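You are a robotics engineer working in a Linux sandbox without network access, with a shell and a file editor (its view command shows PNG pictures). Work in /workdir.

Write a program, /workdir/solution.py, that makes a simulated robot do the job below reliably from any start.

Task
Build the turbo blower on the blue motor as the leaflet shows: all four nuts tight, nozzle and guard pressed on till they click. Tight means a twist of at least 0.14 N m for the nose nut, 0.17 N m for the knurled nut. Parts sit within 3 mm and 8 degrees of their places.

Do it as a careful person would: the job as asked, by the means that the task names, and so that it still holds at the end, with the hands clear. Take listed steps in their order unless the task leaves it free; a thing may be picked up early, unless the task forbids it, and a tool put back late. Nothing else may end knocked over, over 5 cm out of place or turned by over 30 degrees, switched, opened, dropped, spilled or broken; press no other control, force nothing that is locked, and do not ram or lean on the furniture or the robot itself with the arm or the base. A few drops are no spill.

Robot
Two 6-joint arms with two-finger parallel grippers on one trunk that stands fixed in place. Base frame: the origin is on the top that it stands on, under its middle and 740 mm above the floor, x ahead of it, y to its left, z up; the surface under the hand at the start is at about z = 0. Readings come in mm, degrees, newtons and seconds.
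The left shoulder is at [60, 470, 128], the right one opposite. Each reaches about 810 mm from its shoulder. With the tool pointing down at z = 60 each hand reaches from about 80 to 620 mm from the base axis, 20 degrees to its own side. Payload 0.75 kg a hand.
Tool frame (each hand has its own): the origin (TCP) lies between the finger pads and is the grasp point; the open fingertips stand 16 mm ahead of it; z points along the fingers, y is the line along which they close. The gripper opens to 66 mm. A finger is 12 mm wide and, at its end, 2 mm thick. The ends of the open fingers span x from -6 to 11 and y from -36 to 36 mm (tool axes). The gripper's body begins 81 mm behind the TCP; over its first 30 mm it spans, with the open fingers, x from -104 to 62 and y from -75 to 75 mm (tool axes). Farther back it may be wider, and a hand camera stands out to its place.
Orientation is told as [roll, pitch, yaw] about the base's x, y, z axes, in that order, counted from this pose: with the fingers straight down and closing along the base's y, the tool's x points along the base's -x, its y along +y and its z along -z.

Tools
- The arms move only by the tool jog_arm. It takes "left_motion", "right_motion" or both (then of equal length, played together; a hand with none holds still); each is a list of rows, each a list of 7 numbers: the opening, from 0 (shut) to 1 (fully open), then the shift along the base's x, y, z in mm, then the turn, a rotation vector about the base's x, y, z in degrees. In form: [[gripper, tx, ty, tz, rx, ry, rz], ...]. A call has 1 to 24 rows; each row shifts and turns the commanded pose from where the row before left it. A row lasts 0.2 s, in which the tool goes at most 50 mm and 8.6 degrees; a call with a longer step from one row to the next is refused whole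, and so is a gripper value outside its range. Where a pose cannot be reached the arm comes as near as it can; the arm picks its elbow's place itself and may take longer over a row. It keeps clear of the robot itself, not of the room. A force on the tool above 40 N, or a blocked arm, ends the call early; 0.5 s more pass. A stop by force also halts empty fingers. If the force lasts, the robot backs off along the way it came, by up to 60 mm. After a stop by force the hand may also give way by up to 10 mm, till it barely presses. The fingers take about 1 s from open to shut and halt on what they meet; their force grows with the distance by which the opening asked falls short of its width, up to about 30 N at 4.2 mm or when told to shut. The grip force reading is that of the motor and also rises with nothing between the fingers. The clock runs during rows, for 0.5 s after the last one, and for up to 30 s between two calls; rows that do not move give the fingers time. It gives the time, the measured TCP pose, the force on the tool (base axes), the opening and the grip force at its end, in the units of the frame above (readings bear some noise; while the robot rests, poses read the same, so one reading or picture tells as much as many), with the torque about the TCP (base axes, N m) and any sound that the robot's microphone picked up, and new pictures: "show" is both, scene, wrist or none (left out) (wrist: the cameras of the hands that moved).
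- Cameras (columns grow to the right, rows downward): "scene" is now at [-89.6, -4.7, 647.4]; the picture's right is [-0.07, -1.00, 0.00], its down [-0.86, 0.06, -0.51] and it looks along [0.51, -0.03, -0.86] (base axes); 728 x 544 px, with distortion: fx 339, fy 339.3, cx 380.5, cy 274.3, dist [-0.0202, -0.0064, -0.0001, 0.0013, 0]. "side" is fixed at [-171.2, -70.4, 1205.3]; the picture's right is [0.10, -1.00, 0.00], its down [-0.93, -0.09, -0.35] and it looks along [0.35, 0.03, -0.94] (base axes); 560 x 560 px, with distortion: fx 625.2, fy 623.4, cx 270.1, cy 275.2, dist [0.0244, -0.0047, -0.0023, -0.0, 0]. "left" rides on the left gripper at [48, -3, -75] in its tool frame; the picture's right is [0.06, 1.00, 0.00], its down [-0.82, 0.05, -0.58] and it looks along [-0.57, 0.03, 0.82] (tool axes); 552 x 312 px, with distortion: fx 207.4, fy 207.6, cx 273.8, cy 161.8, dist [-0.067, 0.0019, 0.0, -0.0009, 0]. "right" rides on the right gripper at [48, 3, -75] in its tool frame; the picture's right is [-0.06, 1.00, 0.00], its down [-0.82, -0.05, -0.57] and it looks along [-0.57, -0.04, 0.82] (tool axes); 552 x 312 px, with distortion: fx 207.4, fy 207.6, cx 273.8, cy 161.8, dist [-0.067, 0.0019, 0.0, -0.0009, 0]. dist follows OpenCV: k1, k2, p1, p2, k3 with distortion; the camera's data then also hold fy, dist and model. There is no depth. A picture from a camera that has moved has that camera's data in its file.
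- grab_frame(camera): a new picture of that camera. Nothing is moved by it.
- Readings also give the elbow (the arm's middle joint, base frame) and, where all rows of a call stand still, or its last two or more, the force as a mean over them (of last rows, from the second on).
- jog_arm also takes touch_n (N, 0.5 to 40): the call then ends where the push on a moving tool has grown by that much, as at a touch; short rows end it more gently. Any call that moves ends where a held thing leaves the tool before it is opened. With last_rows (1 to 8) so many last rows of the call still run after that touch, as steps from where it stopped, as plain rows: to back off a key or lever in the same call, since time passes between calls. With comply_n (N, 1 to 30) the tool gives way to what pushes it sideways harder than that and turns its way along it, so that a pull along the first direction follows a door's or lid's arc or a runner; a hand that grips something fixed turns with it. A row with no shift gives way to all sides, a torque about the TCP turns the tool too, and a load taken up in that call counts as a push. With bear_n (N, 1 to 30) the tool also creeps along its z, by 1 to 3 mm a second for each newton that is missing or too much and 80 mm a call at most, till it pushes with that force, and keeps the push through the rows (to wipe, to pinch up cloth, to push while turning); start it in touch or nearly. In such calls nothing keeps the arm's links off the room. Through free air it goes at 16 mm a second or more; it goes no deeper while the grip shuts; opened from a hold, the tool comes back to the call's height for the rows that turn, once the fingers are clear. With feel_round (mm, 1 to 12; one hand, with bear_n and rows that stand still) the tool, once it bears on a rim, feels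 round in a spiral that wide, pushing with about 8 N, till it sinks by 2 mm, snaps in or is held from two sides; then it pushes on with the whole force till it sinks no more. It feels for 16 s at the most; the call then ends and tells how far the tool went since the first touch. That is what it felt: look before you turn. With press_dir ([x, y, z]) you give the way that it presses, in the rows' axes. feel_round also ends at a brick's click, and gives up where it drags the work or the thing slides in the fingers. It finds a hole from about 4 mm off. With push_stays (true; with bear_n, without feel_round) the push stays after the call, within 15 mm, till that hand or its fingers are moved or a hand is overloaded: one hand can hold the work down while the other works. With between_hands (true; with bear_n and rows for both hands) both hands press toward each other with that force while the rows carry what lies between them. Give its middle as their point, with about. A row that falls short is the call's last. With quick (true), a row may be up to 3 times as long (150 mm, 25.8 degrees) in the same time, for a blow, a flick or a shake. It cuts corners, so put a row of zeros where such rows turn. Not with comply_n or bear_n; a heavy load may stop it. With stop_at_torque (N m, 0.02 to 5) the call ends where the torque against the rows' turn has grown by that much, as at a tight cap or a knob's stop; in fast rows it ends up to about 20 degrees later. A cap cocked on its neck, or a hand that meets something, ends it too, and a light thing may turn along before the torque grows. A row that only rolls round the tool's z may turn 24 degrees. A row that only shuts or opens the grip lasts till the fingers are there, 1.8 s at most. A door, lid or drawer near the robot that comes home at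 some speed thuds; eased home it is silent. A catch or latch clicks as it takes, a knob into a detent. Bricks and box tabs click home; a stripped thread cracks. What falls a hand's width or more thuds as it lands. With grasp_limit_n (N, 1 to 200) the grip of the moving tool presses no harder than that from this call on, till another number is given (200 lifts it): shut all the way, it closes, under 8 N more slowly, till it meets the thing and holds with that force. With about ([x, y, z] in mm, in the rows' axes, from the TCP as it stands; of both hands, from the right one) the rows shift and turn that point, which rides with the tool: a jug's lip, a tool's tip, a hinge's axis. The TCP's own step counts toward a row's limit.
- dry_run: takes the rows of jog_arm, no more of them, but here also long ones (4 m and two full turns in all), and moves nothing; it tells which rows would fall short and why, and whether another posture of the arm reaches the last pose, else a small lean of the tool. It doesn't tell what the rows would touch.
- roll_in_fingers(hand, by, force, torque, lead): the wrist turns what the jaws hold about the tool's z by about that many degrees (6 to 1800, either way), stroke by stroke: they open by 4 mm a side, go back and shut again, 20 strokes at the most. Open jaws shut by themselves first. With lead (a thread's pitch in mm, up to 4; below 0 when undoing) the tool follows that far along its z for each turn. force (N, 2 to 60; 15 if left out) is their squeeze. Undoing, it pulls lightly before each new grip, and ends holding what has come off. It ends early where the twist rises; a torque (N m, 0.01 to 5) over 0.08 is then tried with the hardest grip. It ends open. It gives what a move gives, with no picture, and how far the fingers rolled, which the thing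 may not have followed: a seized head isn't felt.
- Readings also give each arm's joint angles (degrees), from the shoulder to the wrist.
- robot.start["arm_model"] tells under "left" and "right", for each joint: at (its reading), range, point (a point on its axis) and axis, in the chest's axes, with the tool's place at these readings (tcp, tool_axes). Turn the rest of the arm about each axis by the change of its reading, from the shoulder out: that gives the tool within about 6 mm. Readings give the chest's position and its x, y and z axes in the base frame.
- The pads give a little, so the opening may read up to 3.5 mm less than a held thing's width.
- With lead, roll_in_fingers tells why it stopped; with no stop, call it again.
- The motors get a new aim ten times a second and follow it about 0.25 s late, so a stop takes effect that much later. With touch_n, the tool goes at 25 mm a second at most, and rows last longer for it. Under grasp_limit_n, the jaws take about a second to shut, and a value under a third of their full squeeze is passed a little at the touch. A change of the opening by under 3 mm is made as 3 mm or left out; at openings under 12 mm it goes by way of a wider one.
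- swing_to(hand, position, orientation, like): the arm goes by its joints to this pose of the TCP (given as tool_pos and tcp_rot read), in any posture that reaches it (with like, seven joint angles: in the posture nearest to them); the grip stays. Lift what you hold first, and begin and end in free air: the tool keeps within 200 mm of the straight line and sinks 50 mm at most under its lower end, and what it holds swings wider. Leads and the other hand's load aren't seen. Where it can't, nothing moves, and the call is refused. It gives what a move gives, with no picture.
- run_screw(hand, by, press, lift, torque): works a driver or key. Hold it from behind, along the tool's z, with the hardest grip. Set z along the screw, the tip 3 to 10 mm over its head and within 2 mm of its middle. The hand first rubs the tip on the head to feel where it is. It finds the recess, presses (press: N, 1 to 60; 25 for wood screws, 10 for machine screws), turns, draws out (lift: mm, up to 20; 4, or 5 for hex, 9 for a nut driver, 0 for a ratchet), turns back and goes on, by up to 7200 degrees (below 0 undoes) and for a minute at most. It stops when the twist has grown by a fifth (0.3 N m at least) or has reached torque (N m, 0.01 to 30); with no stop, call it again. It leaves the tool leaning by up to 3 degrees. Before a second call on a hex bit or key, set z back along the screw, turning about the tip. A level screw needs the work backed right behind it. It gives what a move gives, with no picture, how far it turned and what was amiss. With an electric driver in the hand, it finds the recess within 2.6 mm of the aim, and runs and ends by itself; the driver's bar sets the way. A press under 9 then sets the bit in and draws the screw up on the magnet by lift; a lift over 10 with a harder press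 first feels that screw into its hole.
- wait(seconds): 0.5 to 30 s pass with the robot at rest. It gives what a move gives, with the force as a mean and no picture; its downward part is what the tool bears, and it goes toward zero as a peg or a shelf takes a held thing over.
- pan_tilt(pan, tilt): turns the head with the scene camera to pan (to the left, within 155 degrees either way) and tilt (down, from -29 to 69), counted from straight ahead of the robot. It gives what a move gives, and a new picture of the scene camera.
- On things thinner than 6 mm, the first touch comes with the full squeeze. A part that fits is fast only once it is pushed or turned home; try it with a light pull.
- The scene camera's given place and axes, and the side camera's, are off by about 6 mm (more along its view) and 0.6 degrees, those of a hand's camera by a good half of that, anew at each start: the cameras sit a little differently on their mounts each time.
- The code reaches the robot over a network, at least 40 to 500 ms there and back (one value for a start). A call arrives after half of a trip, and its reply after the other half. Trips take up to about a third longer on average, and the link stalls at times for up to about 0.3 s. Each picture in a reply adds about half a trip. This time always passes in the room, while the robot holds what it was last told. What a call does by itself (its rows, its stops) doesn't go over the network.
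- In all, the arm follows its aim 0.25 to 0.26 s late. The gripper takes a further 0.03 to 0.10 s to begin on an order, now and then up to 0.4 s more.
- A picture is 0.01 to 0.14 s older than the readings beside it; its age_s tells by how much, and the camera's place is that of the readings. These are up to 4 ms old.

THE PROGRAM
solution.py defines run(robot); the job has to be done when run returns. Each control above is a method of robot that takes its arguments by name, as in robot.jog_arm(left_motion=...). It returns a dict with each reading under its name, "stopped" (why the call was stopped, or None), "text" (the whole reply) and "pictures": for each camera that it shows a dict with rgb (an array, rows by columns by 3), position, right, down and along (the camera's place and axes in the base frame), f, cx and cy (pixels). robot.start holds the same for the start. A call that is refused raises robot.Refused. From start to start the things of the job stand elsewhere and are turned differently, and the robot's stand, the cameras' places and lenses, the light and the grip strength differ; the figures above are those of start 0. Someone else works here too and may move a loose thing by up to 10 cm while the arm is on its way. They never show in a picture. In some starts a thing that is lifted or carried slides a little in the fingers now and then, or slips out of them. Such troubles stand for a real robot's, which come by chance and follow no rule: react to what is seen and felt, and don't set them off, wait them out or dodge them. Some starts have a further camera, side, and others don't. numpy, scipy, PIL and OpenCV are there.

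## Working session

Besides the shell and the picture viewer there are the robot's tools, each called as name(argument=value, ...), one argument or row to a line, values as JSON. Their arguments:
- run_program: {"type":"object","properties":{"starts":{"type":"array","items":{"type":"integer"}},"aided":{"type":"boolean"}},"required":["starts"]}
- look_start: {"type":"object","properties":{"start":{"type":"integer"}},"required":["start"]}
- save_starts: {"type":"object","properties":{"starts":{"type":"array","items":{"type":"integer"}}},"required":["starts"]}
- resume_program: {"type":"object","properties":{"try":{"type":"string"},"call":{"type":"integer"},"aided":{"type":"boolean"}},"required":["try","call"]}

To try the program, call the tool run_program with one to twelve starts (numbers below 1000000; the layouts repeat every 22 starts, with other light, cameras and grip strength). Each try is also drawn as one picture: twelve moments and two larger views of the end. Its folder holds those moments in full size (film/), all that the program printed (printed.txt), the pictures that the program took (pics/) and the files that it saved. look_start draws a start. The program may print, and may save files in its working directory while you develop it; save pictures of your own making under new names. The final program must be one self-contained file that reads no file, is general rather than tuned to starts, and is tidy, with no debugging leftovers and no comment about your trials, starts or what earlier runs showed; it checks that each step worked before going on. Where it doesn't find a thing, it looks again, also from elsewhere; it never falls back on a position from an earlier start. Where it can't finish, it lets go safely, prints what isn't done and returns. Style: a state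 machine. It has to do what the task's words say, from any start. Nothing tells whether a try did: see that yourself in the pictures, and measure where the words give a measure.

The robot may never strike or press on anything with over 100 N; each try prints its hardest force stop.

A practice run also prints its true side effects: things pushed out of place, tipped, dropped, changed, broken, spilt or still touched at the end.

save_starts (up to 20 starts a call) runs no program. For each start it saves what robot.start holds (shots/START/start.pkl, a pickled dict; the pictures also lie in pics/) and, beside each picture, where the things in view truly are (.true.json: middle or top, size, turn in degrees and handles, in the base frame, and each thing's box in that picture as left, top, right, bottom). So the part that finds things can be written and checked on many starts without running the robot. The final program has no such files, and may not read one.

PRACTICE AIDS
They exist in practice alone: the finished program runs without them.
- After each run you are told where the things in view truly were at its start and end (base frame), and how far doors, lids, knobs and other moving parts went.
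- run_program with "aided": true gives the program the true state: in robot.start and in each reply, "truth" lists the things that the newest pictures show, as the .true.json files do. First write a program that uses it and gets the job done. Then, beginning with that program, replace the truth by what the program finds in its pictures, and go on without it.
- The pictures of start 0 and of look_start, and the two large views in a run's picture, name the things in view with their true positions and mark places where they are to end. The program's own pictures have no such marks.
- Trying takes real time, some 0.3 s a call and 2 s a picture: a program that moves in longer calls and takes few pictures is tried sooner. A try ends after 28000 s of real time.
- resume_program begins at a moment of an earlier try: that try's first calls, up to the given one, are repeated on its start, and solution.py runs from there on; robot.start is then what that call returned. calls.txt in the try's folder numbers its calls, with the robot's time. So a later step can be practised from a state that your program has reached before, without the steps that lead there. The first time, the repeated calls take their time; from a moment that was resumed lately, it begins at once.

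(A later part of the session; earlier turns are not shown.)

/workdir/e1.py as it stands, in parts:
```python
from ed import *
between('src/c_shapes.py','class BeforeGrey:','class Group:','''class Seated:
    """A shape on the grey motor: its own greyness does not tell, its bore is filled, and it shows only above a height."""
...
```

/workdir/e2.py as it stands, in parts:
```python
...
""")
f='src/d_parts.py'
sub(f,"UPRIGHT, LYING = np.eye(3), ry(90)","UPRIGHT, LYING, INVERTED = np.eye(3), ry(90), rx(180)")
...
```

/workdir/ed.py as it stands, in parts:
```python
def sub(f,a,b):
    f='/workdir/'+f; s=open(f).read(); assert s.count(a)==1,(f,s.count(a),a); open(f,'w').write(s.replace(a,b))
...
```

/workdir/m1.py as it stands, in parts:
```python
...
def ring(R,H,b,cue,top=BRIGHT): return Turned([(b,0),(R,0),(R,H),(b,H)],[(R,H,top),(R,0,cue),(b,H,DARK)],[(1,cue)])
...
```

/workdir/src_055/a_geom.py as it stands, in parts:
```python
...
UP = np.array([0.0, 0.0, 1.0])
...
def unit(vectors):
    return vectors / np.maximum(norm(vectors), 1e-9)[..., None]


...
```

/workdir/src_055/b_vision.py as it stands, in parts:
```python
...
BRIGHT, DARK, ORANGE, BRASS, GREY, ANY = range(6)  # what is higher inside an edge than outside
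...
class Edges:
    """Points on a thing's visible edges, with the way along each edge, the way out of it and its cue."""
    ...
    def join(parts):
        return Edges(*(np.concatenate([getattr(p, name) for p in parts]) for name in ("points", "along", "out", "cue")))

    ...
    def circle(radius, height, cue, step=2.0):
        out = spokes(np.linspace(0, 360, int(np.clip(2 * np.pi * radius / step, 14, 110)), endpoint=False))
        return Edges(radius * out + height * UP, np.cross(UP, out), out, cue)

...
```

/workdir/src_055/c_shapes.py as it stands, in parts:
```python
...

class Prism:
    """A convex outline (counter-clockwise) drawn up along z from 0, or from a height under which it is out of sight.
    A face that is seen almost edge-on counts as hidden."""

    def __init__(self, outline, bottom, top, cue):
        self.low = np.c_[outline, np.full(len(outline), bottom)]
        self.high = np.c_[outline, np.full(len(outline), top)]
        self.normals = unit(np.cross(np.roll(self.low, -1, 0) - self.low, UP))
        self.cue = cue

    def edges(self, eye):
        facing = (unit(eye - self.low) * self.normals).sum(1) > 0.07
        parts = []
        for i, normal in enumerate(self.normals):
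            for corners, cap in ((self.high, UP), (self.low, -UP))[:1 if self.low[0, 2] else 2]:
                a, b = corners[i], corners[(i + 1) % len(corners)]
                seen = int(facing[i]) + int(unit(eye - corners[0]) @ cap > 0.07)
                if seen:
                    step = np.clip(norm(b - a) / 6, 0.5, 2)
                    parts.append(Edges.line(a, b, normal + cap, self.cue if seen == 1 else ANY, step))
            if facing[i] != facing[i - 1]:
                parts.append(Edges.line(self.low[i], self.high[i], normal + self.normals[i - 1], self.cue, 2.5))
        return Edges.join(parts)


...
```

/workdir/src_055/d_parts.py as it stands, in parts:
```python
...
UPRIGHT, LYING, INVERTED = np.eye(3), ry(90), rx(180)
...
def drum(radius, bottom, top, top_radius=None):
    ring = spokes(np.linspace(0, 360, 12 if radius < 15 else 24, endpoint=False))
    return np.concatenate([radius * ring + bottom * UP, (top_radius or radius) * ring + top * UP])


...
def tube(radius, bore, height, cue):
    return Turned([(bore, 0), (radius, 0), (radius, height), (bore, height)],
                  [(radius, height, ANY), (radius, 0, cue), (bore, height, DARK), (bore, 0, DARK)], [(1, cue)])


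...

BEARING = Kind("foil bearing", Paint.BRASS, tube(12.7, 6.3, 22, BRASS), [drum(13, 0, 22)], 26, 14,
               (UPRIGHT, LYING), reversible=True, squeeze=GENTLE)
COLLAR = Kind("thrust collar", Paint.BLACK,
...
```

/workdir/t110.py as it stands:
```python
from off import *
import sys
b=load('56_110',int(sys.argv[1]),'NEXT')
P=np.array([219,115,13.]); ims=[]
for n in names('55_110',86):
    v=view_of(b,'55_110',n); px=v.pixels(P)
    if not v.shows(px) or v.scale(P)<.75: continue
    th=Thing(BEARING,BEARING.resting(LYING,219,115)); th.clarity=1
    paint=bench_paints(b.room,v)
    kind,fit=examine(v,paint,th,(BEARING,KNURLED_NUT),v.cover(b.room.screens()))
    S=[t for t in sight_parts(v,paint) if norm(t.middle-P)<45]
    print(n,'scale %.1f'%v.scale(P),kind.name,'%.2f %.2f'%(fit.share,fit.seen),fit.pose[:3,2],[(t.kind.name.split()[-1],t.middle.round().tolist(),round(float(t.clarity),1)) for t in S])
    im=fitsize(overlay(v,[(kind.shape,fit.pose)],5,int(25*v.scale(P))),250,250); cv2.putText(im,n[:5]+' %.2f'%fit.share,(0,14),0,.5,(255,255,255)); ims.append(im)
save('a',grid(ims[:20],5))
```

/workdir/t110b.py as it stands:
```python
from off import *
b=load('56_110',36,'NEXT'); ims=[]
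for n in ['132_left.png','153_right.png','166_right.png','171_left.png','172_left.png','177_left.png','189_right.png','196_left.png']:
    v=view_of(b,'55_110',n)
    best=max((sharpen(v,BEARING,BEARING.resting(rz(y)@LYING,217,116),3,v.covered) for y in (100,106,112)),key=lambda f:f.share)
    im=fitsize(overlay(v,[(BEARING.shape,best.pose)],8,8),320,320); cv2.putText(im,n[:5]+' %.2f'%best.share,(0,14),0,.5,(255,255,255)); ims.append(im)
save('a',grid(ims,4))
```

```bash
cd /workdir && python - <<'E'
from ed import *
sub('src/c_shapes.py','''class Prism:
''','''class Banded:
    """A turned shape with a dark band round it, which shows where the eye sees it nearly head-on."""

    def __init__(self, shape, radius, bottom, top):
        self.shape = shape
        rings = [(Edges.circle(radius, height, DARK), way) for height, way in ((bottom, -UP), (top, UP))]
        self.band = Edges.join([Edges(ring.points, ring.along, way, DARK) for ring, way in rings])

    def edges(self, eye):
        facing = (unit(eye - self.band.points) * unit(self.band.points * (1, 1, 0))).sum(1)
        return Edges.join([self.shape.edges(eye), self.band[facing > 0.62]])


class Prism:
''')
sub('src/d_parts.py','''tube(12.7, 6.3, 22, BRASS), [drum(13, 0, 22)], 26, 14,
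               (UPRIGHT''','''Banded(tube(12.7, 6.3, 22, BRASS), 12.7, 10.1, 11.9), [drum(13, 0, 22)], 26, 14,
               (UPRIGHT''')
E
grep -n "\.shape\b" src/*.py | grep -v "np\.\|mask\|paint\.\|colour\|points\.\|image\|pixels\." | cut -c1-150; python t110b.py; python t110.py 36 | cut -c1-62
```

```text
src/b_vision.py:87:        rows, columns = covered.shape
src/c_shapes.py:55:        self.shape = shape
src/c_shapes.py:61:        return Edges.join([self.shape.edges(eye), self.band[facing > 0.62]])
src/c_shapes.py:103:        self.shape, self.lowest = shape, lowest
src/c_shapes.py:106:        edges = self.shape.edges(eye)
src/d_parts.py:31:        self.name, self.paint, self.shape, self.hulls = name, paint, shape, hulls
src/k_look.py:7:    edges = kind.shape.edges(carry(inv(frame), view.pose[:3, 3]))
src/k_look.py:21:        edges = kind.shape.edges(carry(inv(turned), view.pose[:3, 3]))
src/k_look.py:27:    fit = fit_shape(view, kind.shape, start, spread, (4, 3, 2, 1.5, 1.5), covered)
src/k_look.py:29:    return fit if start is fit.pose else fit_shape(view, kind.shape, start, spread, (2, 1.5, 1.5), covered)
src/k_look.py:101:        return fit_displaced(view, Seated(kind.shape, {BEARING: 14, SLEEVE: 8}.get(kind, 0)), seat, seat,
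101_left.png scale 0.8 foil bearing 0.71 1.00 [ 0.2 -1.  -0. ]
117_left.png scale 1.0 foil bearing 0.66 1.00 [-0.3  1.  -0. ]
132_left.png scale 1.2 knurled nut 0.67 1.00 [ 0.3 -1.   0. ] 
145_left.png scale 0.8 foil bearing 0.62 1.00 [ 0.3 -1.   0. ]
152_right.png scale 1.0 foil bearing 0.76 1.00 [-0.3  1.   0. 
153_right.png scale 1.1 foil bearing 0.66 1.00 [-0.3  1.   0. 
157_left.png scale 0.8 foil bearing 0.68 1.00 [ 0.3 -1.  -0. ]
160_left.png scale 0.8 foil bearing 0.77 1.00 [ 0.3 -1.  -0. ]
166_right.png scale 1.3 foil bearing 0.72 1.00 [-0.3  1.   0. 
171_left.png scale 1.5 foil bearing 0.61 1.00 [-0.3  1.  -0. ]
172_left.png scale 1.9 foil bearing 0.42 1.00 [-0.3  1.   0. ]
176_left.png scale 1.1 knurled nut 0.53 0.58 [-0.  0. -1.] [('
177_left.png scale 1.0 foil bearing 0.61 1.00 [-0.3  1.  -0. ]
179_right.png scale 0.8 foil bearing 0.00 0.00 [ 1.  -0.2  0. 
189_right.png scale 1.0 knurled nut 0.65 1.00 [ 0.3 -1.  -0. ]
196_left.png scale 0.8 knurled nut 0.65 1.00 [-0.3  1.  -0. ] 
```

View /workdir/v/a.png

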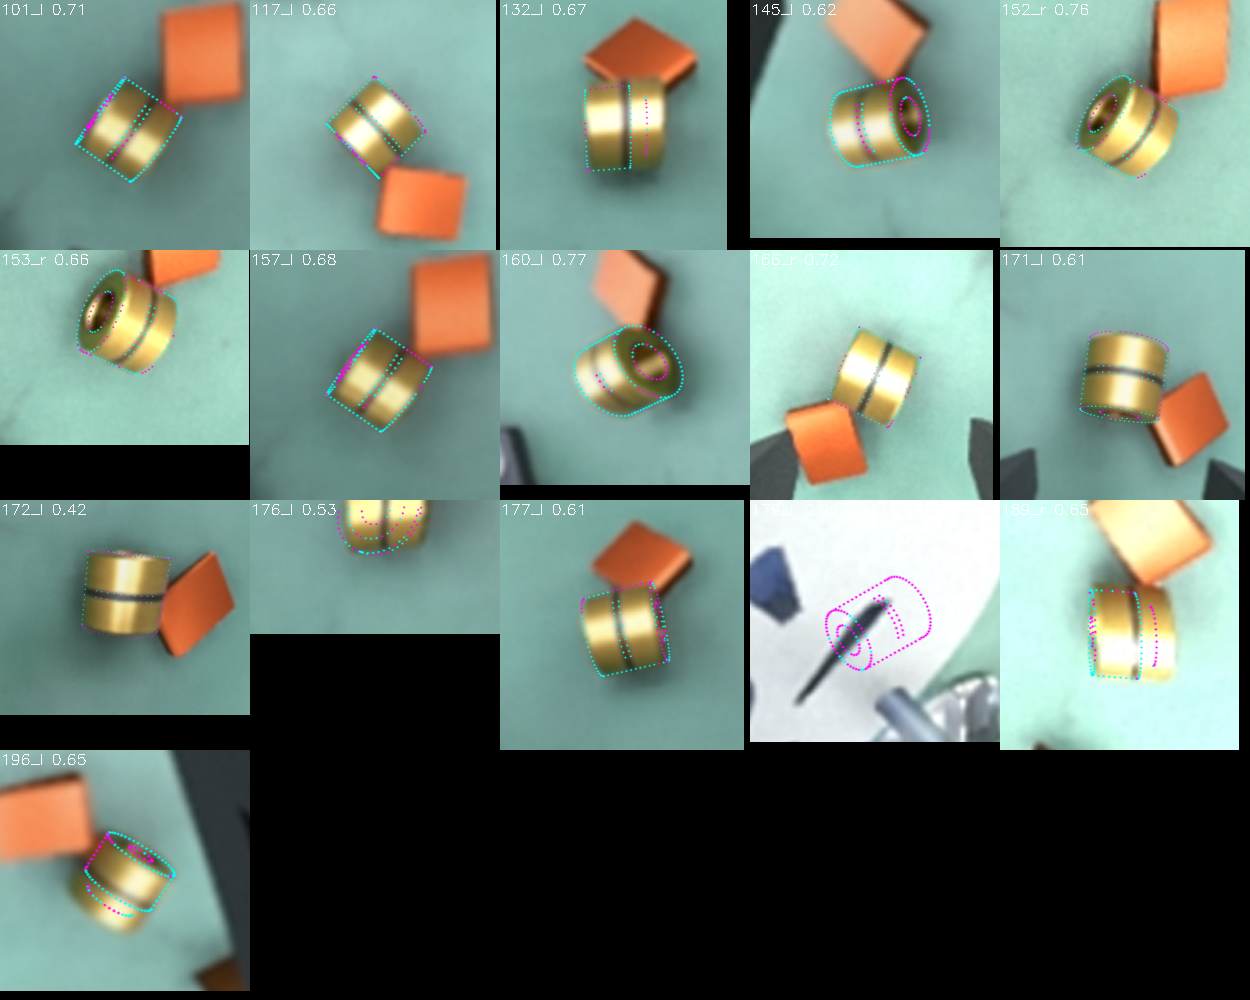

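```bash
cd /workdir && ls && wc -l src/* && cat src/k_look.py
```

```text
an1.py
an2.py
an3.py
ba5.pkl
bm.py
build.py
cal1.py
cal2.py
cal8.pkl
cal8r.pkl
ck.py
cmpfit.py
col1.py
col2.py
cv0.py
det1.pkl
det1.py
det2.py
det3.py
det4.py
det5.py
det6.py
devexp.py
devlog.py
devtail.py
devtruth.py
dry.py
dry10.py
dry11.py
dry2.py
dry3.py
dry4.py
dry5.py
dry6.py
dry7.py
dry8.py
dry9.py
ds.py
dv.py
e1.py
e2.py
e3.py
e4.py
e5.py
e6.py
ed.py
ef.py
elb.py
ex.py
ex2.py
ex3.py
exp.py
exp1.py
exp2.py
exp_dry.py
exp_k.py
exp_lie.py
exp_noz.py
exp_quit.py
exp_vane.py
exs.py
final_055.py
fing.py
fits.py
fp.pkl
fr.py
guards.pkl
jl.npy
jl.py
jl2.py
kin.py
m1.py
m2.py
m6.pkl
mount8.pkl
nuts.pkl
o1.txt
o2.txt
off.py
om.py
oor.py
p1.py
pics
pics.py
plantest.py
runs
shots
showfit.py
simple.py
sleeves.pkl
slip.py
slv.py
slv2.py
solution.py
src
src_025
src_033
src_036
src_040
src_047
src_049
src_055
srv.py
srv2.pkl
srv2.py
srv3.pkl
srv3.py
start0
stiff.py
stiff2.py
sv2.pkl
sv2.py
t.py
t1.py
t109.py
t110.py
t110b.py
t2.py
t3.py
t4.py
t5.py
t6.py
t69.py
t69b.py
t69c.py
tr.py
ts.py
u.py
v
vend.pkl
vend.py
vex.py
vs.py
vs2.py
vsh.py
vt.pkl
vt.py
   105 src/a_geom.py
   217 src/b_vision.py
   136 src/c_shapes.py
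   115 src/d_parts.py
   286 src/e_arm.py
   168 src/f_room.py
   138 src/g_cal.py
   297 src/h_plan.py
   229 src/j_find.py
   108 src/k_look.py
   616 src/m_build.py
  2415 total
# ---------------------------------------------------------------- a close look at one part

def turned_onto_lugs(view, kind, frame, covered):
    """The casing's pose turned about its axis till it meets the holes in its lugs, if they show; any other part's as it is."""
    if kind is not CASING:
        return frame
    edges = kind.shape.edges(carry(inv(frame), view.pose[:3, 3]))
    holes = edges[(norm(edges.points[:, :2]) > 71) & (edges.cue == DARK)]
    frames = frame @ np.array([pose(rz(yaw)) for yaw in np.arange(-25, 25.1, 0.5)])
    scores = edge_scores(view, holes, frames, covered)
    return frames[scores.argmax()] if scores.max() > 0.48 else frame


def sharpen(view, kind, frame, doubt, covered=None):
    """Fit a part that rests on a level, within so many mm of a guess."""
    turning = not kind.round or abs(frame[2, 2]) < 0.9
    middle = shift(*carry(frame, kind.middle))
    starts = []
    for yaw in (-12, -6, 0, 6, 12) if turning else (0,):
        turned = middle @ pose(rz(yaw)) @ inv(middle) @ frame
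        edges = kind.shape.edges(carry(inv(turned), view.pose[:3, 3]))
        frames = shifted(turned, grid_of(doubt, 1.0))
        scores = edge_scores(view, edges[::len(edges.points) // 70 + 1], frames, covered)
        starts.append((scores.max(), frames[scores.argmax()]))
    start = max(starts, key=lambda entry: entry[0])[1]
    spread = spread_about(shift(*carry(start, kind.middle)), start, (2, 2, 0.8, 0.3, 0.3, 6 if turning else 0.01))
    fit = fit_shape(view, kind.shape, start, spread, (4, 3, 2, 1.5, 1.5), covered)
    start = turned_onto_lugs(view, kind, fit.pose, covered)
    return fit if start is fit.pose else fit_shape(view, kind.shape, start, spread, (2, 1.5, 1.5), covered)


def mottling(view, frame):
    """How uneven the light is on the upper end of a standing knurled nut: its head is flat, its foot has shiny rings."""
    ring = (spokes(range(0, 360, 10)) * np.linspace(5.6, 10, 6)[:, None, None]).reshape(-1, 3)
    pixels = view.pixels(carry(frame, ring + KNURLED_NUT.height * UP))
    light = np.log(cv2.remap(view.colour[..., 1], np.float32([pixels]), None, cv2.INTER_LINEAR)[0] + 0.03)
    x, y, _ = ring.T
    sheen = np.stack([x ** 0, x, y, x * x, x * y, y * y], 1)
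    return np.percentile(np.abs(light - sheen @ np.linalg.lstsq(sheen, light, rcond=None)[0]), 80)


def examine(view, paint, thing, kinds, covered):
    """Of the kinds that a thing may be, and all the ways it may lie, the kind and the fit that a close picture bears out best."""
    pixel, reach = view.pixels(thing.middle), int(doubt_of(thing) * view.scale(thing.middle))
    guesses, turned = [], []
    if thing.kind in kinds:
        score, frame = best_cover(view, paint, thing.kind, thing.pose, reach)
        guesses.append((score * (1 if thing.kind is VANE else 1.08), frame, thing.kind))
    for kind, rest in [(kind, rest) for kind in kinds for rest in kind.rests]:
        score, frame = covers(view, paint, kind, rest, pixel, reach, thing.level)[0]
        guesses.append((score * (0.85 if kind is VANE and rest is LYING else 1), frame, kind))
        middle = shift(*carry(frame, kind.middle))
        if kind is VANE and rest is not LYING:
            guesses.append((*best_cover(view, paint, kind, middle @ pose(rz(180)) @ inv(middle) @ frame, 6), kind))
        elif kind.round and rest is LYING:  # its outline says little about the way that it points
            turned += [(middle @ pose(rz(yaw)) @ inv(middle) @ frame, kind) for yaw in range(30, 180 * (2 - kind.reversible), 30)]
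    most = max(score for score, _, _ in guesses)
    judged = lambda score, frame, kind: (score / most if most > 9 else 0, kind, sharpen(view, kind, frame, 3, covered))
    fits = [judged(*guess) for guess in guesses]
    if max(fit.share for _, _, fit in fits) < 0.8:
        fits += [judged(*best_cover(view, paint, kind, frame, 6), kind) for frame, kind in turned]
    _, kind, fit = max(fits, key=lambda entry: entry[0] + entry[2].share)
    if kind is KNURLED_NUT and abs(fit.pose[2, 2]) > 0.9:
        upright, inverted = sorted((fit, sharpen(view, kind, fit.pose @ kind.flip, 2, covered)), key=lambda fit: -fit.pose[2, 2])
        fit = inverted if inverted.share + 1.5 * mottling(view, upright.pose) > upright.share + 0.02 else upright
    return kind, fit


def fit_displaced(view, shape, guess, axes, tight, loose, covered):
    """Fit a part that should be within the tight deviations (along and about these axes) but may be within the loose."""
    spread = spread_about(axes, guess, tight)
    near = fit_shape(view, shape, guess, spread, (5, 4, 3, 2, 1.5, 1.5), covered)
    spread = spread_about(axes, guess, loose)
    steps = np.random.default_rng(0).uniform(-1.6, 1.6, (1500, 6)) * loose
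    frames = np.tile(np.eye(4), (len(steps), 1, 1))
    frames[:, :3, :3], frames[:, :3, 3] = Rotation.from_rotvec(steps[:, 3:], degrees=True).as_matrix(), steps[:, :3]
    frames = axes @ frames @ inv(axes) @ guess
    edges = shape.edges(carry(inv(guess), view.pose[:3, 3]))
    scores = edge_scores(view, edges[::len(edges.points) // 70 + 1], frames, covered)
    far = max((fit_shape(view, shape, guess, spread, (5, 4, 3, 2, 1.5, 1.5), covered, start)
               for start in (near.pose, *frames[np.argsort(-scores)[:2]])), key=lambda fit: fit.share)
    return far if near.share < 0.45 and far.share > near.share + 0.2 else near


def in_hand(view, kind, hold):
    """Fit a part that the fingers hold; they hide nothing of what lies between them."""
    guess = view.tool @ hold
    covered = view.covered & ~view.cover([carry(guess, kind.hulls[0])], 3, onto=0 * view.covered)
    for _ in range(2):
        fit = fit_displaced(view, kind.shape, guess, view.tool @ shift(3, 0, 14), np.array([1, 0.5, 0.5, 0.7, 0.7, 2]),
                            np.array([3, 0.6, 3.5, 1.2, 8, 3]), covered)
        guess = turned_onto_lugs(view, kind, fit.pose, covered)
        if remoteness(guess, fit.pose) < 1.2:
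            break
    return fit


def on_motor(view, kind, seat):
    """Fit a part that was left in its seat, where one end of a vane may have stayed up."""
    if kind is not VANE:
        return fit_displaced(view, Seated(kind.shape, {BEARING: 14, SLEEVE: 8}.get(kind, 0)), seat, seat,
                             np.array([0.6, 0.6, 0.5, 0.6, 0.6, 1]), np.array([0.7, 0.7, 5, 1, 1, 1]), view.covered)
    middle = seat @ shift(*kind.middle)
    spread = spread_about(middle, seat, (1.5, 0.7, 2, 1.5, 8, 1.5))
    starts = [middle @ pose(ry(tilt), rise * UP) @ shift(*-kind.middle)
              for tilt, rise in ((0, 0), (8, 2), (-8, 2), (16, 4), (-16, 4), (0, SLOT_DEPTH))]
    fits = [fit_shape(view, SEATED_VANE_SHAPE, seat, spread, (4, 3, 2, 1.5, 1.5), start=start) for start in starts]
    return max(fits, key=lambda fit: fit.share + 0.1 * (fit is fits[0]))
```

```bash
cd /workdir && cat src/m_build.py
```

```text
# ---------------------------------------------------------------- the job

State = enum.Enum("State", "SURVEY CALIBRATE NEXT SEARCH APPROACH SHOVE GRASP CARRY SET_DOWN SLOT INSERT TIGHTEN PRESS "
                           "RELEASE CHECK UNSEAT RECOVER GIVE_UP FINISH DONE")
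PARKED = {side: pose(DOWN, (290, shoulder[1], 290)) for side, shoulder in SHOULDERS.items()}
HEAD_POSES = ((0, 59), (15, 54), (-15, 54), (0, 66))
VANE_IN = ([(11, 2.5, 8)], [(-2, 0.5, 8)])  # stretches of a vane's way, as arguments of tipped
VANE_HOME = ([(-2, 0, 7, 4), (-2, 0, 7, -4), (-2, 0, 7)], [(-1, -2, 0)], [(-1, -2, 0, 3), (-1, -2, 0, -3), (0, -2, 0)])
STROKE_END, THREAD_TURNS = 160.0, 6
PADS = np.array([1.0, 0, 14])  # the middle of a nut in the tool's frame
MOST_SETBACKS, MOST_TURNS = 8, 90  # for one step: mishaps, and turns of the state machine


class Builder:
    """The state machine; each state is the method of its name and returns the next state."""

    def __init__(self, robot):
        self.robot = robot
        self.arms = [Arm(robot, side) for side in SHOULDERS]
        self.room = Room()
        self.head_error = np.zeros(3)
        self.state = State.SURVEY
        self.steps, self.filled, self.refuted, self.report = list(STEPS), [], [], []
        self.arm = self.thing = self.choice = self.hold = None
        self.width = self.gripped = self.rise = 0.0
        self.setbacks = self.turns = self.misses = 0
        self.trouble = self.lost_at = None
        self.calibrated = self.secured = self.dropped = False

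    def run(self):
        while self.state is not State.DONE:
            self.state = self.advance()

    def advance(self):
        self.turns += 1
        if self.turns == MOST_TURNS and self.steps:
            self.trouble = "it does not get on"
            return State.GIVE_UP
        try:
            return getattr(self, self.state.name.lower())()
        except (Halted, Blocked, self.robot.Refused) as trouble:
            self.setbacks += 1
            self.trouble = str(trouble)
            if self.state is State.FINISH:
                return State.FINISH if self.setbacks < MOST_SETBACKS + 4 else State.DONE
            if self.state is State.GIVE_UP:
                return State.FINISH
            return State.RECOVER if self.setbacks < MOST_SETBACKS and self.room.leaflet is not None else State.GIVE_UP

    # ------------------------------------------------------------ what the states share

    @property
    def step(self):
        return self.steps[0]

    def planner(self, thing):
        seats = [seat for seat in self.step.seats if not any(seat is taken for taken in self.filled)]
        return Planner(self.arms, self.room, self.step, seats, thing)

    def go(self, arm, tool, opening=None, margin=22.0, look=False):
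        """Bring a hand to a pose through free air, the other one out of its way first."""
        for other in self.arms:
            if other is not arm and tool is not PARKED[arm.side]:
                self.park(other)
        if not arm.aim_known:
            arm.fix_aim()
        load = self.thing if self.hold is not None and arm is self.arm else None
        opening = arm.opening if opening is None else opening
        width = arm.width if load else min(arm.width, opening)
        solids, balls = self.room.solids(without=load), hand_balls(width)
        if load:
            balls = np.concatenate([balls, load_balls(load.kind, self.hold)])
        path = route(arm, solids, arm.solve(tool), balls, width, margin, 18 if load and load.kind is CASING else 40)
        path = np.concatenate([[arm.goal - arm.trim] * (3 if opening < arm.opening - 9 else 1), path, path[-1:]])
        room = np.minimum(gaps(solids, arm.tool_at(path), hand_balls(opening)), body_gap(arm.side, path, opening))
        cramped = np.logical_or.accumulate(room[::-1] < min(10, room[-1] - 1))[::-1]  # the fingers open after the last tight spot
        arm.trim = np.zeros(6)
        return arm.follow(path, openings=np.where(cramped, min(opening, arm.opening), opening), look=look)

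    def park(self, arm):
        if remoteness(arm.tool, PARKED[arm.side]) > 60:
            self.go(arm, PARKED[arm.side], FULL_OPENING)

    def head_view(self):
        view = View(self.robot.grab_frame(camera="scene")["pictures"]["scene"])
        view.pose = shift(*self.head_error) @ view.pose
        view.covered = view.cover([hull for arm in self.arms for hull in arm.hulls])
        return view

    def scan(self, view):
        """Take stock of the bench, and of the motor's plate too while a part is missing."""
        take_stock(self.room, view)
        missing = sum(step.kind is self.step.kind for step in self.steps) > len(self.candidates())
        if self.lost_at is not None and missing:
            take_stock(self.room, view, PLATE_HEIGHT)

    def candidates(self):
        """The loose things that are the next part, or else those that may turn out to be it."""
        kind = self.step.kind
        things = [thing for thing in self.room.loose if all(norm(thing.middle - spot) > 15 for spot in self.refuted)]
        return ([thing for thing in things if thing.kind is kind] or
                [thing for thing in things if thing.kind.paint is kind.paint is Paint.BRASS and thing.clarity < 1.2])

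    def height(self):
        """How far the held part is above its seat."""
        return (self.arm.tool @ self.hold)[2, 3] - self.choice.part[2, 3]

    def check_hold(self, view):
        """See how the part sits in the fingers now; return how far it has moved there."""
        if self.arm.width < 0.5 * self.gripped:
            raise Halted("the %s has left the fingers" % self.thing.kind.name)
        before = self.hold
        if view:
            self.hold = inv(view.tool) @ in_hand(view, self.thing.kind, before).pose
        return remoteness(self.hold, before)

    # ------------------------------------------------------------ getting to know the bench

    def survey(self):
        """With the hands out of the picture, find the motor, the leaflet and the rack."""
        for arm in self.arms:
            arm.fix_aim()
            arm.follow(spaced(arm, [arm.joints, arm.solve(PARKED[arm.side])], 40)[1:], rest=2)
        for pan, tilt in HEAD_POSES:
            view = View(self.robot.pan_tilt(pan=pan, tilt=tilt)["pictures"]["scene"])
            plate = find_plate(view, shift(310, 0, PLATE_HEIGHT), 170)
            self.room.motor = shift(*view.on_level(view.pixels(plate.pose[:3, 3]), PLATE_HEIGHT)[0])
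            if plate.share > 0.7 and furnish(self.room, view):
                take_stock(self.room, view)
                return State.CALIBRATE
        self.room.leaflet = None
        raise Blocked("the motor, the rack or the leaflet is not in sight")

    def calibrate(self):
        """Look at the plate from many postures, which tells each arm's errors and shows what lies round the motor."""
        calibration, pictures = Calibration(self.arms, self.room), []
        for arm in self.arms:
            arm.offsets, arm.mount, views = np.zeros(6), arm.nominal_mount, []
            for tool in calibration.viewpoints(arm, 11):
                views.append(self.go(arm, tool, margin=40, look=True))
                pictures.append((arm, arm.reply))
                calibration.add_plate(arm, views[-1])
            calibration.add_fingers(arm, views)
            if calibration.count(arm) < 6:
                raise Blocked("the %s camera does not make out the motor" % arm.side)
        self.park(self.arms[-1])
        view = self.head_view()
        self.head_error = (self.room.motor - find_plate(view, self.room.motor, 24, (-10, 0, 10)).pose)[:3, 3]
        view.pose = shift(*self.head_error) @ view.pose
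        furnish(self.room, view)
        self.room.loose = []
        for view in [view] + [arm.view(reply) for arm, reply in pictures]:
            take_stock(self.room, view)
        self.calibrated = True
        return State.NEXT

    def next(self):
        if not self.steps:
            print("All parts are fitted: %s." % ", ".join(self.report))
            return State.FINISH
        self.scan(self.head_view())
        things = self.candidates()
        if not things:
            return State.SEARCH
        things = [thing for thing in things if thing.level] or things  # what lies on the plate is in the way
        self.thing = min(things, key=lambda thing: self.planner(thing).take().cost + 2 * (thing.clarity < 0.25))
        return State.APPROACH

    def search(self):
        """Look for the next part from the head, then with the hands' cameras, first where the head cannot see."""
        for arm in self.arms:
            self.park(arm)
        view = self.head_view()
        self.scan(view)
        places = grid_of(600, 20) + (0, 0, 10)
        if self.lost_at is not None:
            places = np.concatenate([places, carry(self.room.motor, grid_of(PLATE_RADIUS, 14) + (0, 0, 10))])
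        places = places[(places[:, 0] > -60) & (distances(self.room.solids(), places).min(1) > 4)]
        worths = np.where(sight_gaps(self.room.solids(), places, view.pose[:3, 3]) < 8, 30.0, 1.0)
        if self.lost_at is not None:
            worths *= 1 + 30 * np.exp(-(norm((places - self.lost_at)[:, :2]) / 130) ** 2)
        for _ in range(14):
            if self.candidates():
                return State.NEXT
            spot = lookout(self.arms, self.room, places, worths, (150, 250))
            view = self.go(spot.arm, spot.tool, FULL_OPENING, look=True)
            self.scan(view)
            clear = sight_gaps(self.room.solids(), places, view.pose[:3, 3]) > 5
            worths[clear & view.shows(view.pixels(places)) & (np.abs(view.scale(places) - 2.6) < 2)] *= 0.03
        self.refuted = []
        self.room.loose = [thing for thing in self.room.loose if thing.kind.paint not in GREYS]  # one may be mistaken for it
        self.setbacks += 2
        raise Blocked("the %s is not to be found" % self.step.kind.name)

    # ------------------------------------------------------------ taking a part

    def inspect(self, view, least=0.42):
        """Tell from a close picture what the chosen thing is and just how it lies."""
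        thing = self.thing
        paint = take_stock(self.room, view, thing.level)
        if not view.shows(view.pixels(thing.middle)):
            return False
        kind, fit = examine(view, paint, thing, view.covered if thing.level else view.cover(self.room.screens()))
        if fit.share < (0.3 if kind is GUARD else least) or fit.seen < 0.45:  # nothing else is yellow
            return False
        thing.kind, thing.pose, thing.clarity = kind, fit.pose, max(view.scale(thing.middle), 1.2)
        self.room.loose = [other for other in self.room.loose if other is not thing and not clash(thing, other)] + [thing]
        return True

    def approach(self):
        """Bring a hand before the part and look at it; plan anew if it lies otherwise than was thought."""
        thing = self.thing
        choice = self.planner(thing).take()
        seen = False
        if choice.arm:
            self.arm = choice.arm
            thing.failed_grips.append(choice.tool)  # till the hand has got there
            seen = self.inspect(self.go(choice.arm, choice.tool @ shift(z=-BACK_OFF), opening_for(choice.width), look=True), 0.6)
            thing.failed_grips.pop()
        if not seen and thing in self.room.loose:
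            points = np.concatenate(thing.hulls)
            spot = lookout([choice.arm] if choice.arm else self.arms, self.room, points, np.ones(len(points)),
                           np.array([100, 150]) + 1.5 * thing.kind.radius, thing)
            seen = self.inspect(self.go(spot.arm, spot.tool, FULL_OPENING, look=True))
            if not seen and thing in self.room.loose:
                self.room.loose.remove(thing)
                self.refuted.append(thing.middle)
        if not seen or thing.kind is not self.step.kind:
            return State.NEXT
        self.choice = self.planner(thing).take()
        if not self.choice.arm or len(thing.failed_grips) > 2:
            return State.SHOVE
        if choice.arm is not self.choice.arm or remoteness(self.choice.tool, choice.tool) > 16:
            return State.APPROACH
        outside = self.choice.tool @ shift(z=-BACK_OFF)
        if remoteness(outside, self.arm.aimed) > 16 or self.arm.opening != opening_for(self.choice.width):
            self.go(self.arm, outside, opening_for(self.choice.width))
        return State.GRASP

    def shove(self):
        """Push a part that cannot be gripped where it lies to a better place."""
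        thing = self.thing
        thing.moves, thing.failed_grips = thing.moves + 1, []
        choice = self.planner(thing).shove()
        if not choice.arm:
            raise Blocked("the %s cannot be gripped where it lies" % thing.kind.name)
        arm, before = choice.arm, thing.middle
        self.arm, move = arm, carry(choice.part, thing.kind.middle) - before
        if self.inspect(self.go(arm, choice.tool @ shift(z=-BACK_OFF), 0, look=True)):
            if norm(thing.middle - before) > 10:
                return State.APPROACH
            choice.tool = shift(*thing.middle - before) @ choice.tool
        arm.slide(choice.tool, 6)
        arm.settle(choice.tool, FINGERTIPS, 2.5, 1.5, tries=3)
        arm.slide(shift(*move + 5 * unit(move)) @ choice.tool, 4)
        thing.pose, thing.clarity = shift(*move) @ thing.pose, 0.2
        arm.slide(shift(*-4 * unit(move)) @ arm.aimed @ shift(z=-BACK_OFF), 8)
        return State.APPROACH

    def grasp(self):
        arm, choice, thing, kind = self.arm, self.choice, self.thing, self.thing.kind
        thing.failed_grips.append(choice.tool)
        near = shift(z=-(kind.height - kind.tips + 6))
        view = arm.slide(choice.tool @ near, look=True, rest=2)
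        fit = sharpen(view, kind, choice.part, 2, view.covered if thing.level else view.cover(self.room.screens()))
        if fit.seen > 0.45 and fit.share < 0.25:
            raise Halted("the %s is no longer there" % kind.name)
        if fit.seen > 0.6 and fit.share > 0.5:
            middle = carry(choice.part, kind.middle)
            moved = shift(*(carry(fit.pose, kind.middle) - middle) * (1, 1, 0))
            turned = pose(rz(turn_vector(fit.pose @ inv(choice.part))[2]), middle) @ shift(*-middle)
            choice.tool, choice.part = moved @ choice.tool, moved @ turned @ choice.part
        arm.settle(choice.tool @ near, FINGERTIPS, 1.8, 4)
        if thing.flat:  # the fingertips have to touch the ground
            for depth in (4, 7, 10):
                arm.slide(shift(z=-depth) @ choice.tool, 4)
                short = (arm.tool - arm.aimed)[2, 3]
                if short > 2.5:
                    break
            if short > 4.5:
                arm.slide(shift(z=short - 3.5) @ arm.aimed)
        else:
            arm.slide(choice.tool, 6)
            arm.settle(choice.tool, FINGERTIPS, 1.5, 2.0, tries=3)
        arm.grip(0, kind.squeeze)
< truncated lines 286-315 >
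....thing.pose = shift(*(carry(arm.tool, foot) - choice.part[:3, 3]) * (1, 1, 0)) @ choice.part
        self.thing.moves += 1
        self.hold = None
        arm.slide(arm.aimed @ shift(z=-BACK_OFF), 8)
        return State.APPROACH

    # ------------------------------------------------------------ fitting it

    def slot(self):
        """Dip a vane's thin end into its slot, slide it to the slot's end, and swing the thick end till it drops in."""
        arm, seat = self.arm, self.choice.part
        self.misses += 1
        for _ in range(3):
            lead_in = seat @ self.step.lead_in @ inv(self.hold)
            arm.slide(lead_in, 5)
            arm.settle(lead_in, carry(self.hold, (-15, 0, 0)), 0.9, 2.5)
            self.guide(seat, VANE_IN)
            drift = carry(inv(self.choice.part) @ arm.tool @ self.hold, (-15, 0, 0))[1]
            self.guide(seat, VANE_HOME)
            if self.height() < 3.2:
                arm.grip(0, LOOSE)
                with contextlib.suppress(Halted):
                    self.guide(seat, [[(0, -5, 0)]])
                return self.leave()
            self.stand_vane()
            seat = seat @ shift(y=-np.clip(0.8 * drift, -2, 2))
        raise Halted("the vane does not go into its slot")

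    def guide(self, seat, way):
        for stretch in way:
            self.arm.slide([seat @ tipped(*stop) @ inv(self.hold) for stop in stretch], 2.5)

    def stand_vane(self):
        """A vane that was pressed may have turned in the fingers; let it stand on the plate beside its slot and take it anew."""
        arm, seat = self.arm, self.choice.part
        self.guide(seat, [[(2, 13, 0), (2, 13, 0, 0, 8)]])
        standing = seat @ tipped(2, SLOT_DEPTH, 0, 0, 8) @ inv(self.hold)
        arm.slide(standing, 2.5)
        arm.grip(self.width + 6)
        arm.settle(standing, FINGERTIPS, 2.5, 1.5, tries=3)
        arm.grip(0, FIRM)
        place = untwist(inv(seat) @ arm.tool @ self.hold) * (1, 1, 0, 0, 0, 1) + (0, 0, SLOT_DEPTH, 0, 0, 0)
        holds = [inv(arm.tool) @ seat @ twist(place) @ shift(back) for back in (0, -2, -4, 2)]
        view = arm.slide(seat @ tipped(2, 15, 0, 0, 8) @ inv(holds[0]), 3, look=True)
        self.hold = max(holds, key=lambda hold: in_hand(view, VANE, hold).share)
        self.check_hold(view)

    def insert(self):
        """Lower a part onto the shaft, a stud or the inlet as far as it goes by itself."""
        arm, step, choice = self.arm, self.step, self.choice
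        lead_in = choice.part @ step.lead_in @ inv(self.hold)
        self.misses += 1
        arm.slide(lead_in, 5)
        arm.settle(lead_in, self.hold[:3, 3], 0.7, 3.5)
        self.lower(max(step.entry - 10, step.stays - 5), 2, max(step.entry - 4, (step.entry + step.stays) / 2))
        if choice.seat[2, 3] < 0:
            above_step = shift(z=SHAFT_STEP - choice.seat[2, 3] + 6) @ choice.tool
            arm.slide(above_step, 6)
            arm.settle(above_step, self.hold[:3, 3], 1.0, 5)
        if step.entry - step.stays > 7:
            self.lower(step.stays - 4, 5, step.stays + 2.8)
        if not step.kind.round and abs(turn_vector(inv(choice.part) @ arm.tool @ self.hold)[2]) > 5:
            raise Halted("the %s is beside the studs" % step.kind.name)
        return self.leave()

    def lower(self, aim, pace, enough):
        """Lower the part toward a height over its seat; if it stays higher than enough, feel for the way in."""
        arm, in_sight = self.arm, self.choice.seat[2, 3] + aim > -RECESS_DEPTH
        self.check_hold(arm.slide(shift(z=aim) @ self.choice.tool, pace, look=in_sight))
        if self.height() > enough:
            self.check_hold(arm.send([arm.row()] * 3, look=in_sight, bear_n=4, feel_round=3, press_dir=[0, 0, -1]))
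            if self.height() > enough:
                raise Halted("the %s does not go in" % self.thing.kind.name)
            self.choice.tool = shift(z=-self.height()) @ arm.tool

    def leave(self):
        """From here on the part counts as being on the motor."""
        step = self.step
        self.rise = np.clip(self.height(), 0, step.stays + 2 * bool(step.pressing))
        self.secured = not (step.needed or step.pressing)
        self.thing.pose, self.hold = self.choice.part, None
        self.room.loose.remove(self.thing)
        self.room.built.append(self.thing)
        return State.TIGHTEN if step.needed else State.RELEASE

    def round_nut(self):
        """The pose, at the wrist's present turn, in which the fingers are on either side of the nut."""
        tool = pose(self.choice.tool[:3, :3])
        tool = tool @ pose(rz(bearing_of((inv(tool) @ self.arm.tool)[:, 0])))
        return shift(*carry(self.choice.part, (self.rise + self.step.kind.tips) * UP) - carry(tool, PADS)) @ tool

    def regrip(self, roll):
        """Let go of the nut, wind the wrist back to this angle and take the nut again."""
        arm, kind = self.arm, self.step.kind
        arm.grip(kind.width + 9)
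        if arm.rolled > roll + 1:
            arm.settle(self.round_nut(), PADS, 3, 5, tries=2)
            arm.roll(roll - arm.rolled)
        arm.settle(self.round_nut(), PADS, 1.6, 2.2, tries=4)
        arm.relax()
        arm.grip(0, FIRM)
        if arm.width < 0.6 * kind.width:
            raise Halted("the %s is not on its thread" % kind.name)

    def wrench(self):
        """Turn on by short steps till the fingers slip on the nut and wander off; return the most twist that was felt."""
        arm, twists = self.arm, []
        start = carry(arm.tool, PADS)
        while len(twists) < 4 and norm(carry(arm.tool, PADS) - start) < 2.5:
            arm.roll(12, 7)
            twists.append(arm.twist)
        return max(twists)

    def tighten(self):
        """Run a nut down by long strokes of the wrist, then wrench it with two grips, or more if they barely show it tight."""
        arm, step = self.arm, self.step
        seated, proof, most = False, 0.0, 0.0
        for _ in range(24):
            self.regrip(STROKE_END - 60 if seated else -STROKE_END)
            before = arm.rolled
            if seated:
                felt = self.wrench()
                seated, most = felt > 0.125, max(most, felt)
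                proof += np.clip((felt - step.needed - 0.02) / 0.09, 0, 1)
            else:
                try:
                    arm.roll(STROKE_END - before, 14, stop_at_torque=0.1)
                except Halted as stop:
                    seated = "torque" in str(stop)
            self.rise = max(self.rise - step.stays / THREAD_TURNS * (arm.rolled - before) / 360, 0)
            if proof > 1.7:
                self.report.append("%s %.2f N m" % (step.kind.name, most))
                self.secured, self.rise = True, 0.0
                return State.RELEASE
        raise Halted("the %s does not get tight" % step.kind.name)

    def press(self):
        """Push a part home with the fingers' ends, harder and harder, till it clicks or is down."""
        step = self.step
        opening, height = step.pressing
        choice, tip = presser(self.arms, self.room.solids(self.thing), carry(self.choice.part, height * UP), opening)
        arm = self.arm = choice.arm
        self.go(arm, arm.eased(shift(z=max(step.entry + 12 - height, self.rise + 16)) @ choice.tool), opening, margin=12)
        touching, aside = False, np.zeros(2)
        for force in (8, 13, 18, 24, 30, 38, 46, 55):
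            if not touching:
                arm.slide(shift(z=self.rise + 9) @ choice.tool, 6)
                arm.settle(shift(z=self.rise + 9) @ choice.tool, tip, 0.9, 4)
                arm.slide(shift(z=self.rise - 4) @ choice.tool, 3)
            *astray, self.rise = carry(arm.tool - choice.tool, tip)
            aside = np.clip(aside - np.multiply(astray, norm(astray) > 1), -6, 6)  # straightens a part that is cocked
            try:
                arm.push(shift(*aside, self.rise) @ choice.tool, tip, force)
                self.rise, touching = carry(arm.tool - choice.tool, tip)[2], True
            except Halted:
                arm.fix_aim()
                touching = False
            self.secured = self.clicked() if step.clicks else force > 20 and (step.kind is VANE or self.rise < force / 30 - 0.2)
            if self.secured:
                self.rise = 0.0
                return State.RELEASE
        raise Halted("the %s does not go home" % step.kind.name)

    def clicked(self):
        return any(arm.snapped for arm in self.arms)

    def release(self):
        """Let go, and draw the hand up till it is clear of the part."""
        arm, step = self.arm, self.step
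        if arm.opening == 0:
            arm.grip(min(self.width + 8, FULL_OPENING), FIRM)
        elif step.kind is NOZZLE:  # the fingers that pressed it are wedged in its mouth
            arm.relax()
            arm.grip(step.pressing[0] - 8)
        top = self.choice.part[2, 3] + max(step.kind.height + self.rise, step.entry) + 14
        arm.slide(arm.eased(shift(z=max(top - carry(arm.aimed, FINGERTIPS)[2], 10)) @ arm.aimed), 8, rest=0)
        self.secured |= step.clicks and self.clicked()
        return State.CHECK

    def views_of_seat(self, seat):
        """Pictures of the part on the motor, from where the hand is and from elsewhere; of a vane only from its side."""
        kind = self.step.kind
        if kind is not VANE:
            yield self.arm.look()
        points = np.maximum(carry(seat, kind.points), (-np.inf, -np.inf, PLATE_HEIGHT + 4))
        for arm in sorted(self.arms, key=lambda arm: arm is not self.arm):
            with contextlib.suppress(Blocked):
                spot = lookout([arm], self.room, points, np.ones(len(points)), np.array([100, 150]) + kind.radius, self.thing,
                               seat[:3, 1] * (kind is VANE))
                yield self.go(arm, spot.tool, FULL_OPENING, look=True)

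    def check(self):
        """See that the part sits where it belongs; then fasten it, or go on to the next."""
        step, thing = self.step, self.thing
        seat = shift(z=self.rise * (step.kind is not VANE)) @ self.choice.part
        least = 0.68 if self.dropped and step.kind.paint in GREYS else 0.4  # the empty seat may pass for a grey part
        views = []
        for view in self.views_of_seat(seat):
            fit = on_motor(view, step.kind, seat)
            if fit.share > least and fit.seen > 0.5:
                break
            views.append(view)
        else:
            self.room.built.remove(thing)
            self.lost_at, self.thing = thing.middle, None
            for view in views:
                self.scan(view)
            raise Halted("the %s is not in its seat" % step.kind.name)
        if step.kind is VANE:
            pressed, tilt = self.secured, abs(turn_vector(inv(seat) @ fit.pose)[1])
            self.rise = max((carry(fit.pose, VANE.middle) - thing.middle)[2] + 1, 0)
            self.secured = self.rise < 3.5 and tilt < 4.5
            if not self.secured and (pressed or tilt > 11 or self.rise > 5.5):
                return State.UNSEAT
        if not self.secured and step.pressing:
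            return State.PRESS
        if not self.secured:
            self.go(self.arm, shift(z=step.kind.height + 20) @ self.choice.tool, step.kind.width + 9)
            self.arm.slide(shift(z=self.rise + 3) @ self.choice.tool, 6)
            return State.TIGHTEN
        if step.clicks:
            self.report.append("%s clicked" % step.kind.name)
        self.filled.append(self.choice.seat)
        self.steps.pop(0)
        self.setbacks = self.turns = 0
        self.refuted, self.thing = [], None
        if step.kind not in [later.kind for later in self.steps]:
            self.lost_at = None
        for arm in self.arms:
            arm.snapped = False
        return State.NEXT

    # ------------------------------------------------------------ mishaps, and the end

    def unseat(self):
        """Take a vane that is wedged in its slot out again."""
        arm, choice = self.choice.arm, self.choice
        self.arm, tool = arm, shift(z=self.rise - 1) @ choice.tool
        self.go(arm, shift(z=28) @ tool, opening_for(self.width), margin=12)
        for height in (17, 0):
            arm.slide(shift(z=height) @ tool, 6)
            arm.settle(shift(z=height) @ tool, FINGERTIPS, 1.8, 2 + height / 8, tries=3)
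        arm.grip(0, FIRM)
        self.room.built.remove(self.thing)
        self.room.loose.append(self.thing)
        self.hold = inv(choice.tool) @ choice.part
        self.stand_vane()
        return State.SLOT

    def recover(self):
        """Draw back from whatever went wrong, with the part if it is still in the fingers."""
        if not self.calibrated:
            return State.CALIBRATE
        arm = self.arm
        if arm is None or self.thing is None:
            return State.NEXT
        arm.fix_aim()
        if self.hold is not None:
            arm.grip(0, self.step.kind.squeeze)
            if arm.width < 0.5 * self.gripped:
                self.lost_at = (arm.tool @ self.hold)[:3, 3]
                if self.choice.seat is not None and norm((self.lost_at - self.choice.part[:3, 3])[:2]) < 15:
                    self.leave()
                    self.dropped = True  # perhaps into its seat
                else:
                    self.room.loose.remove(self.thing)
                self.hold = None
        if self.thing in self.room.built:
            return State.RELEASE
        if self.hold is None and arm.opening == 0:
            arm.grip(opening_for(self.thing.kind.width))
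        tips = carry(arm.tool, FINGERTIPS)
        if norm((tips - self.room.motor[:3, 3])[:2]) < (PLATE_RADIUS if tips[2] > PLATE_HEIGHT else RECESS_RADIUS):
            clear = self.room.motor[2, 3] + self.step.seats[0][2, 3] + self.step.entry + self.step.kind.height + 12
            arm.slide(shift(z=max(clear - tips[2], 5)) @ arm.aimed, 5)
        elif tips[2] < 60:
            retreats = arm.aimed @ shift(z=-40), shift(z=40) @ arm.aimed
            arm.slide(max(retreats, key=lambda tool: min(body_gap(arm.side, arm.solve(tool), arm.opening), 0)), 6)
        return State.NEXT if self.hold is None else State.CARRY

    def give_up(self):
        """Put down what is held, and say what is left to do."""
        left = collections.Counter(step.kind.name for step in self.steps)
        print("Not finished (%s). Not fitted: %s." % (self.trouble, ", ".join("%d %s" % (n, name) for name, n in left.items())))
        self.turns = MOST_TURNS
        if self.thing is not None:
            self.recover()
        if self.hold is not None:
            self.choice = self.planner(self.thing).put(self.arm, self.hold, self.width, False)
            self.go(self.arm, shift(z=25) @ self.choice.tool)
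            self.set_down()
        return State.FINISH

    def finish(self):
        if self.room.leaflet is not None:
            for arm in self.arms:
                self.park(arm)
        return State.DONE


def run(robot):
    Builder(robot).run()
```

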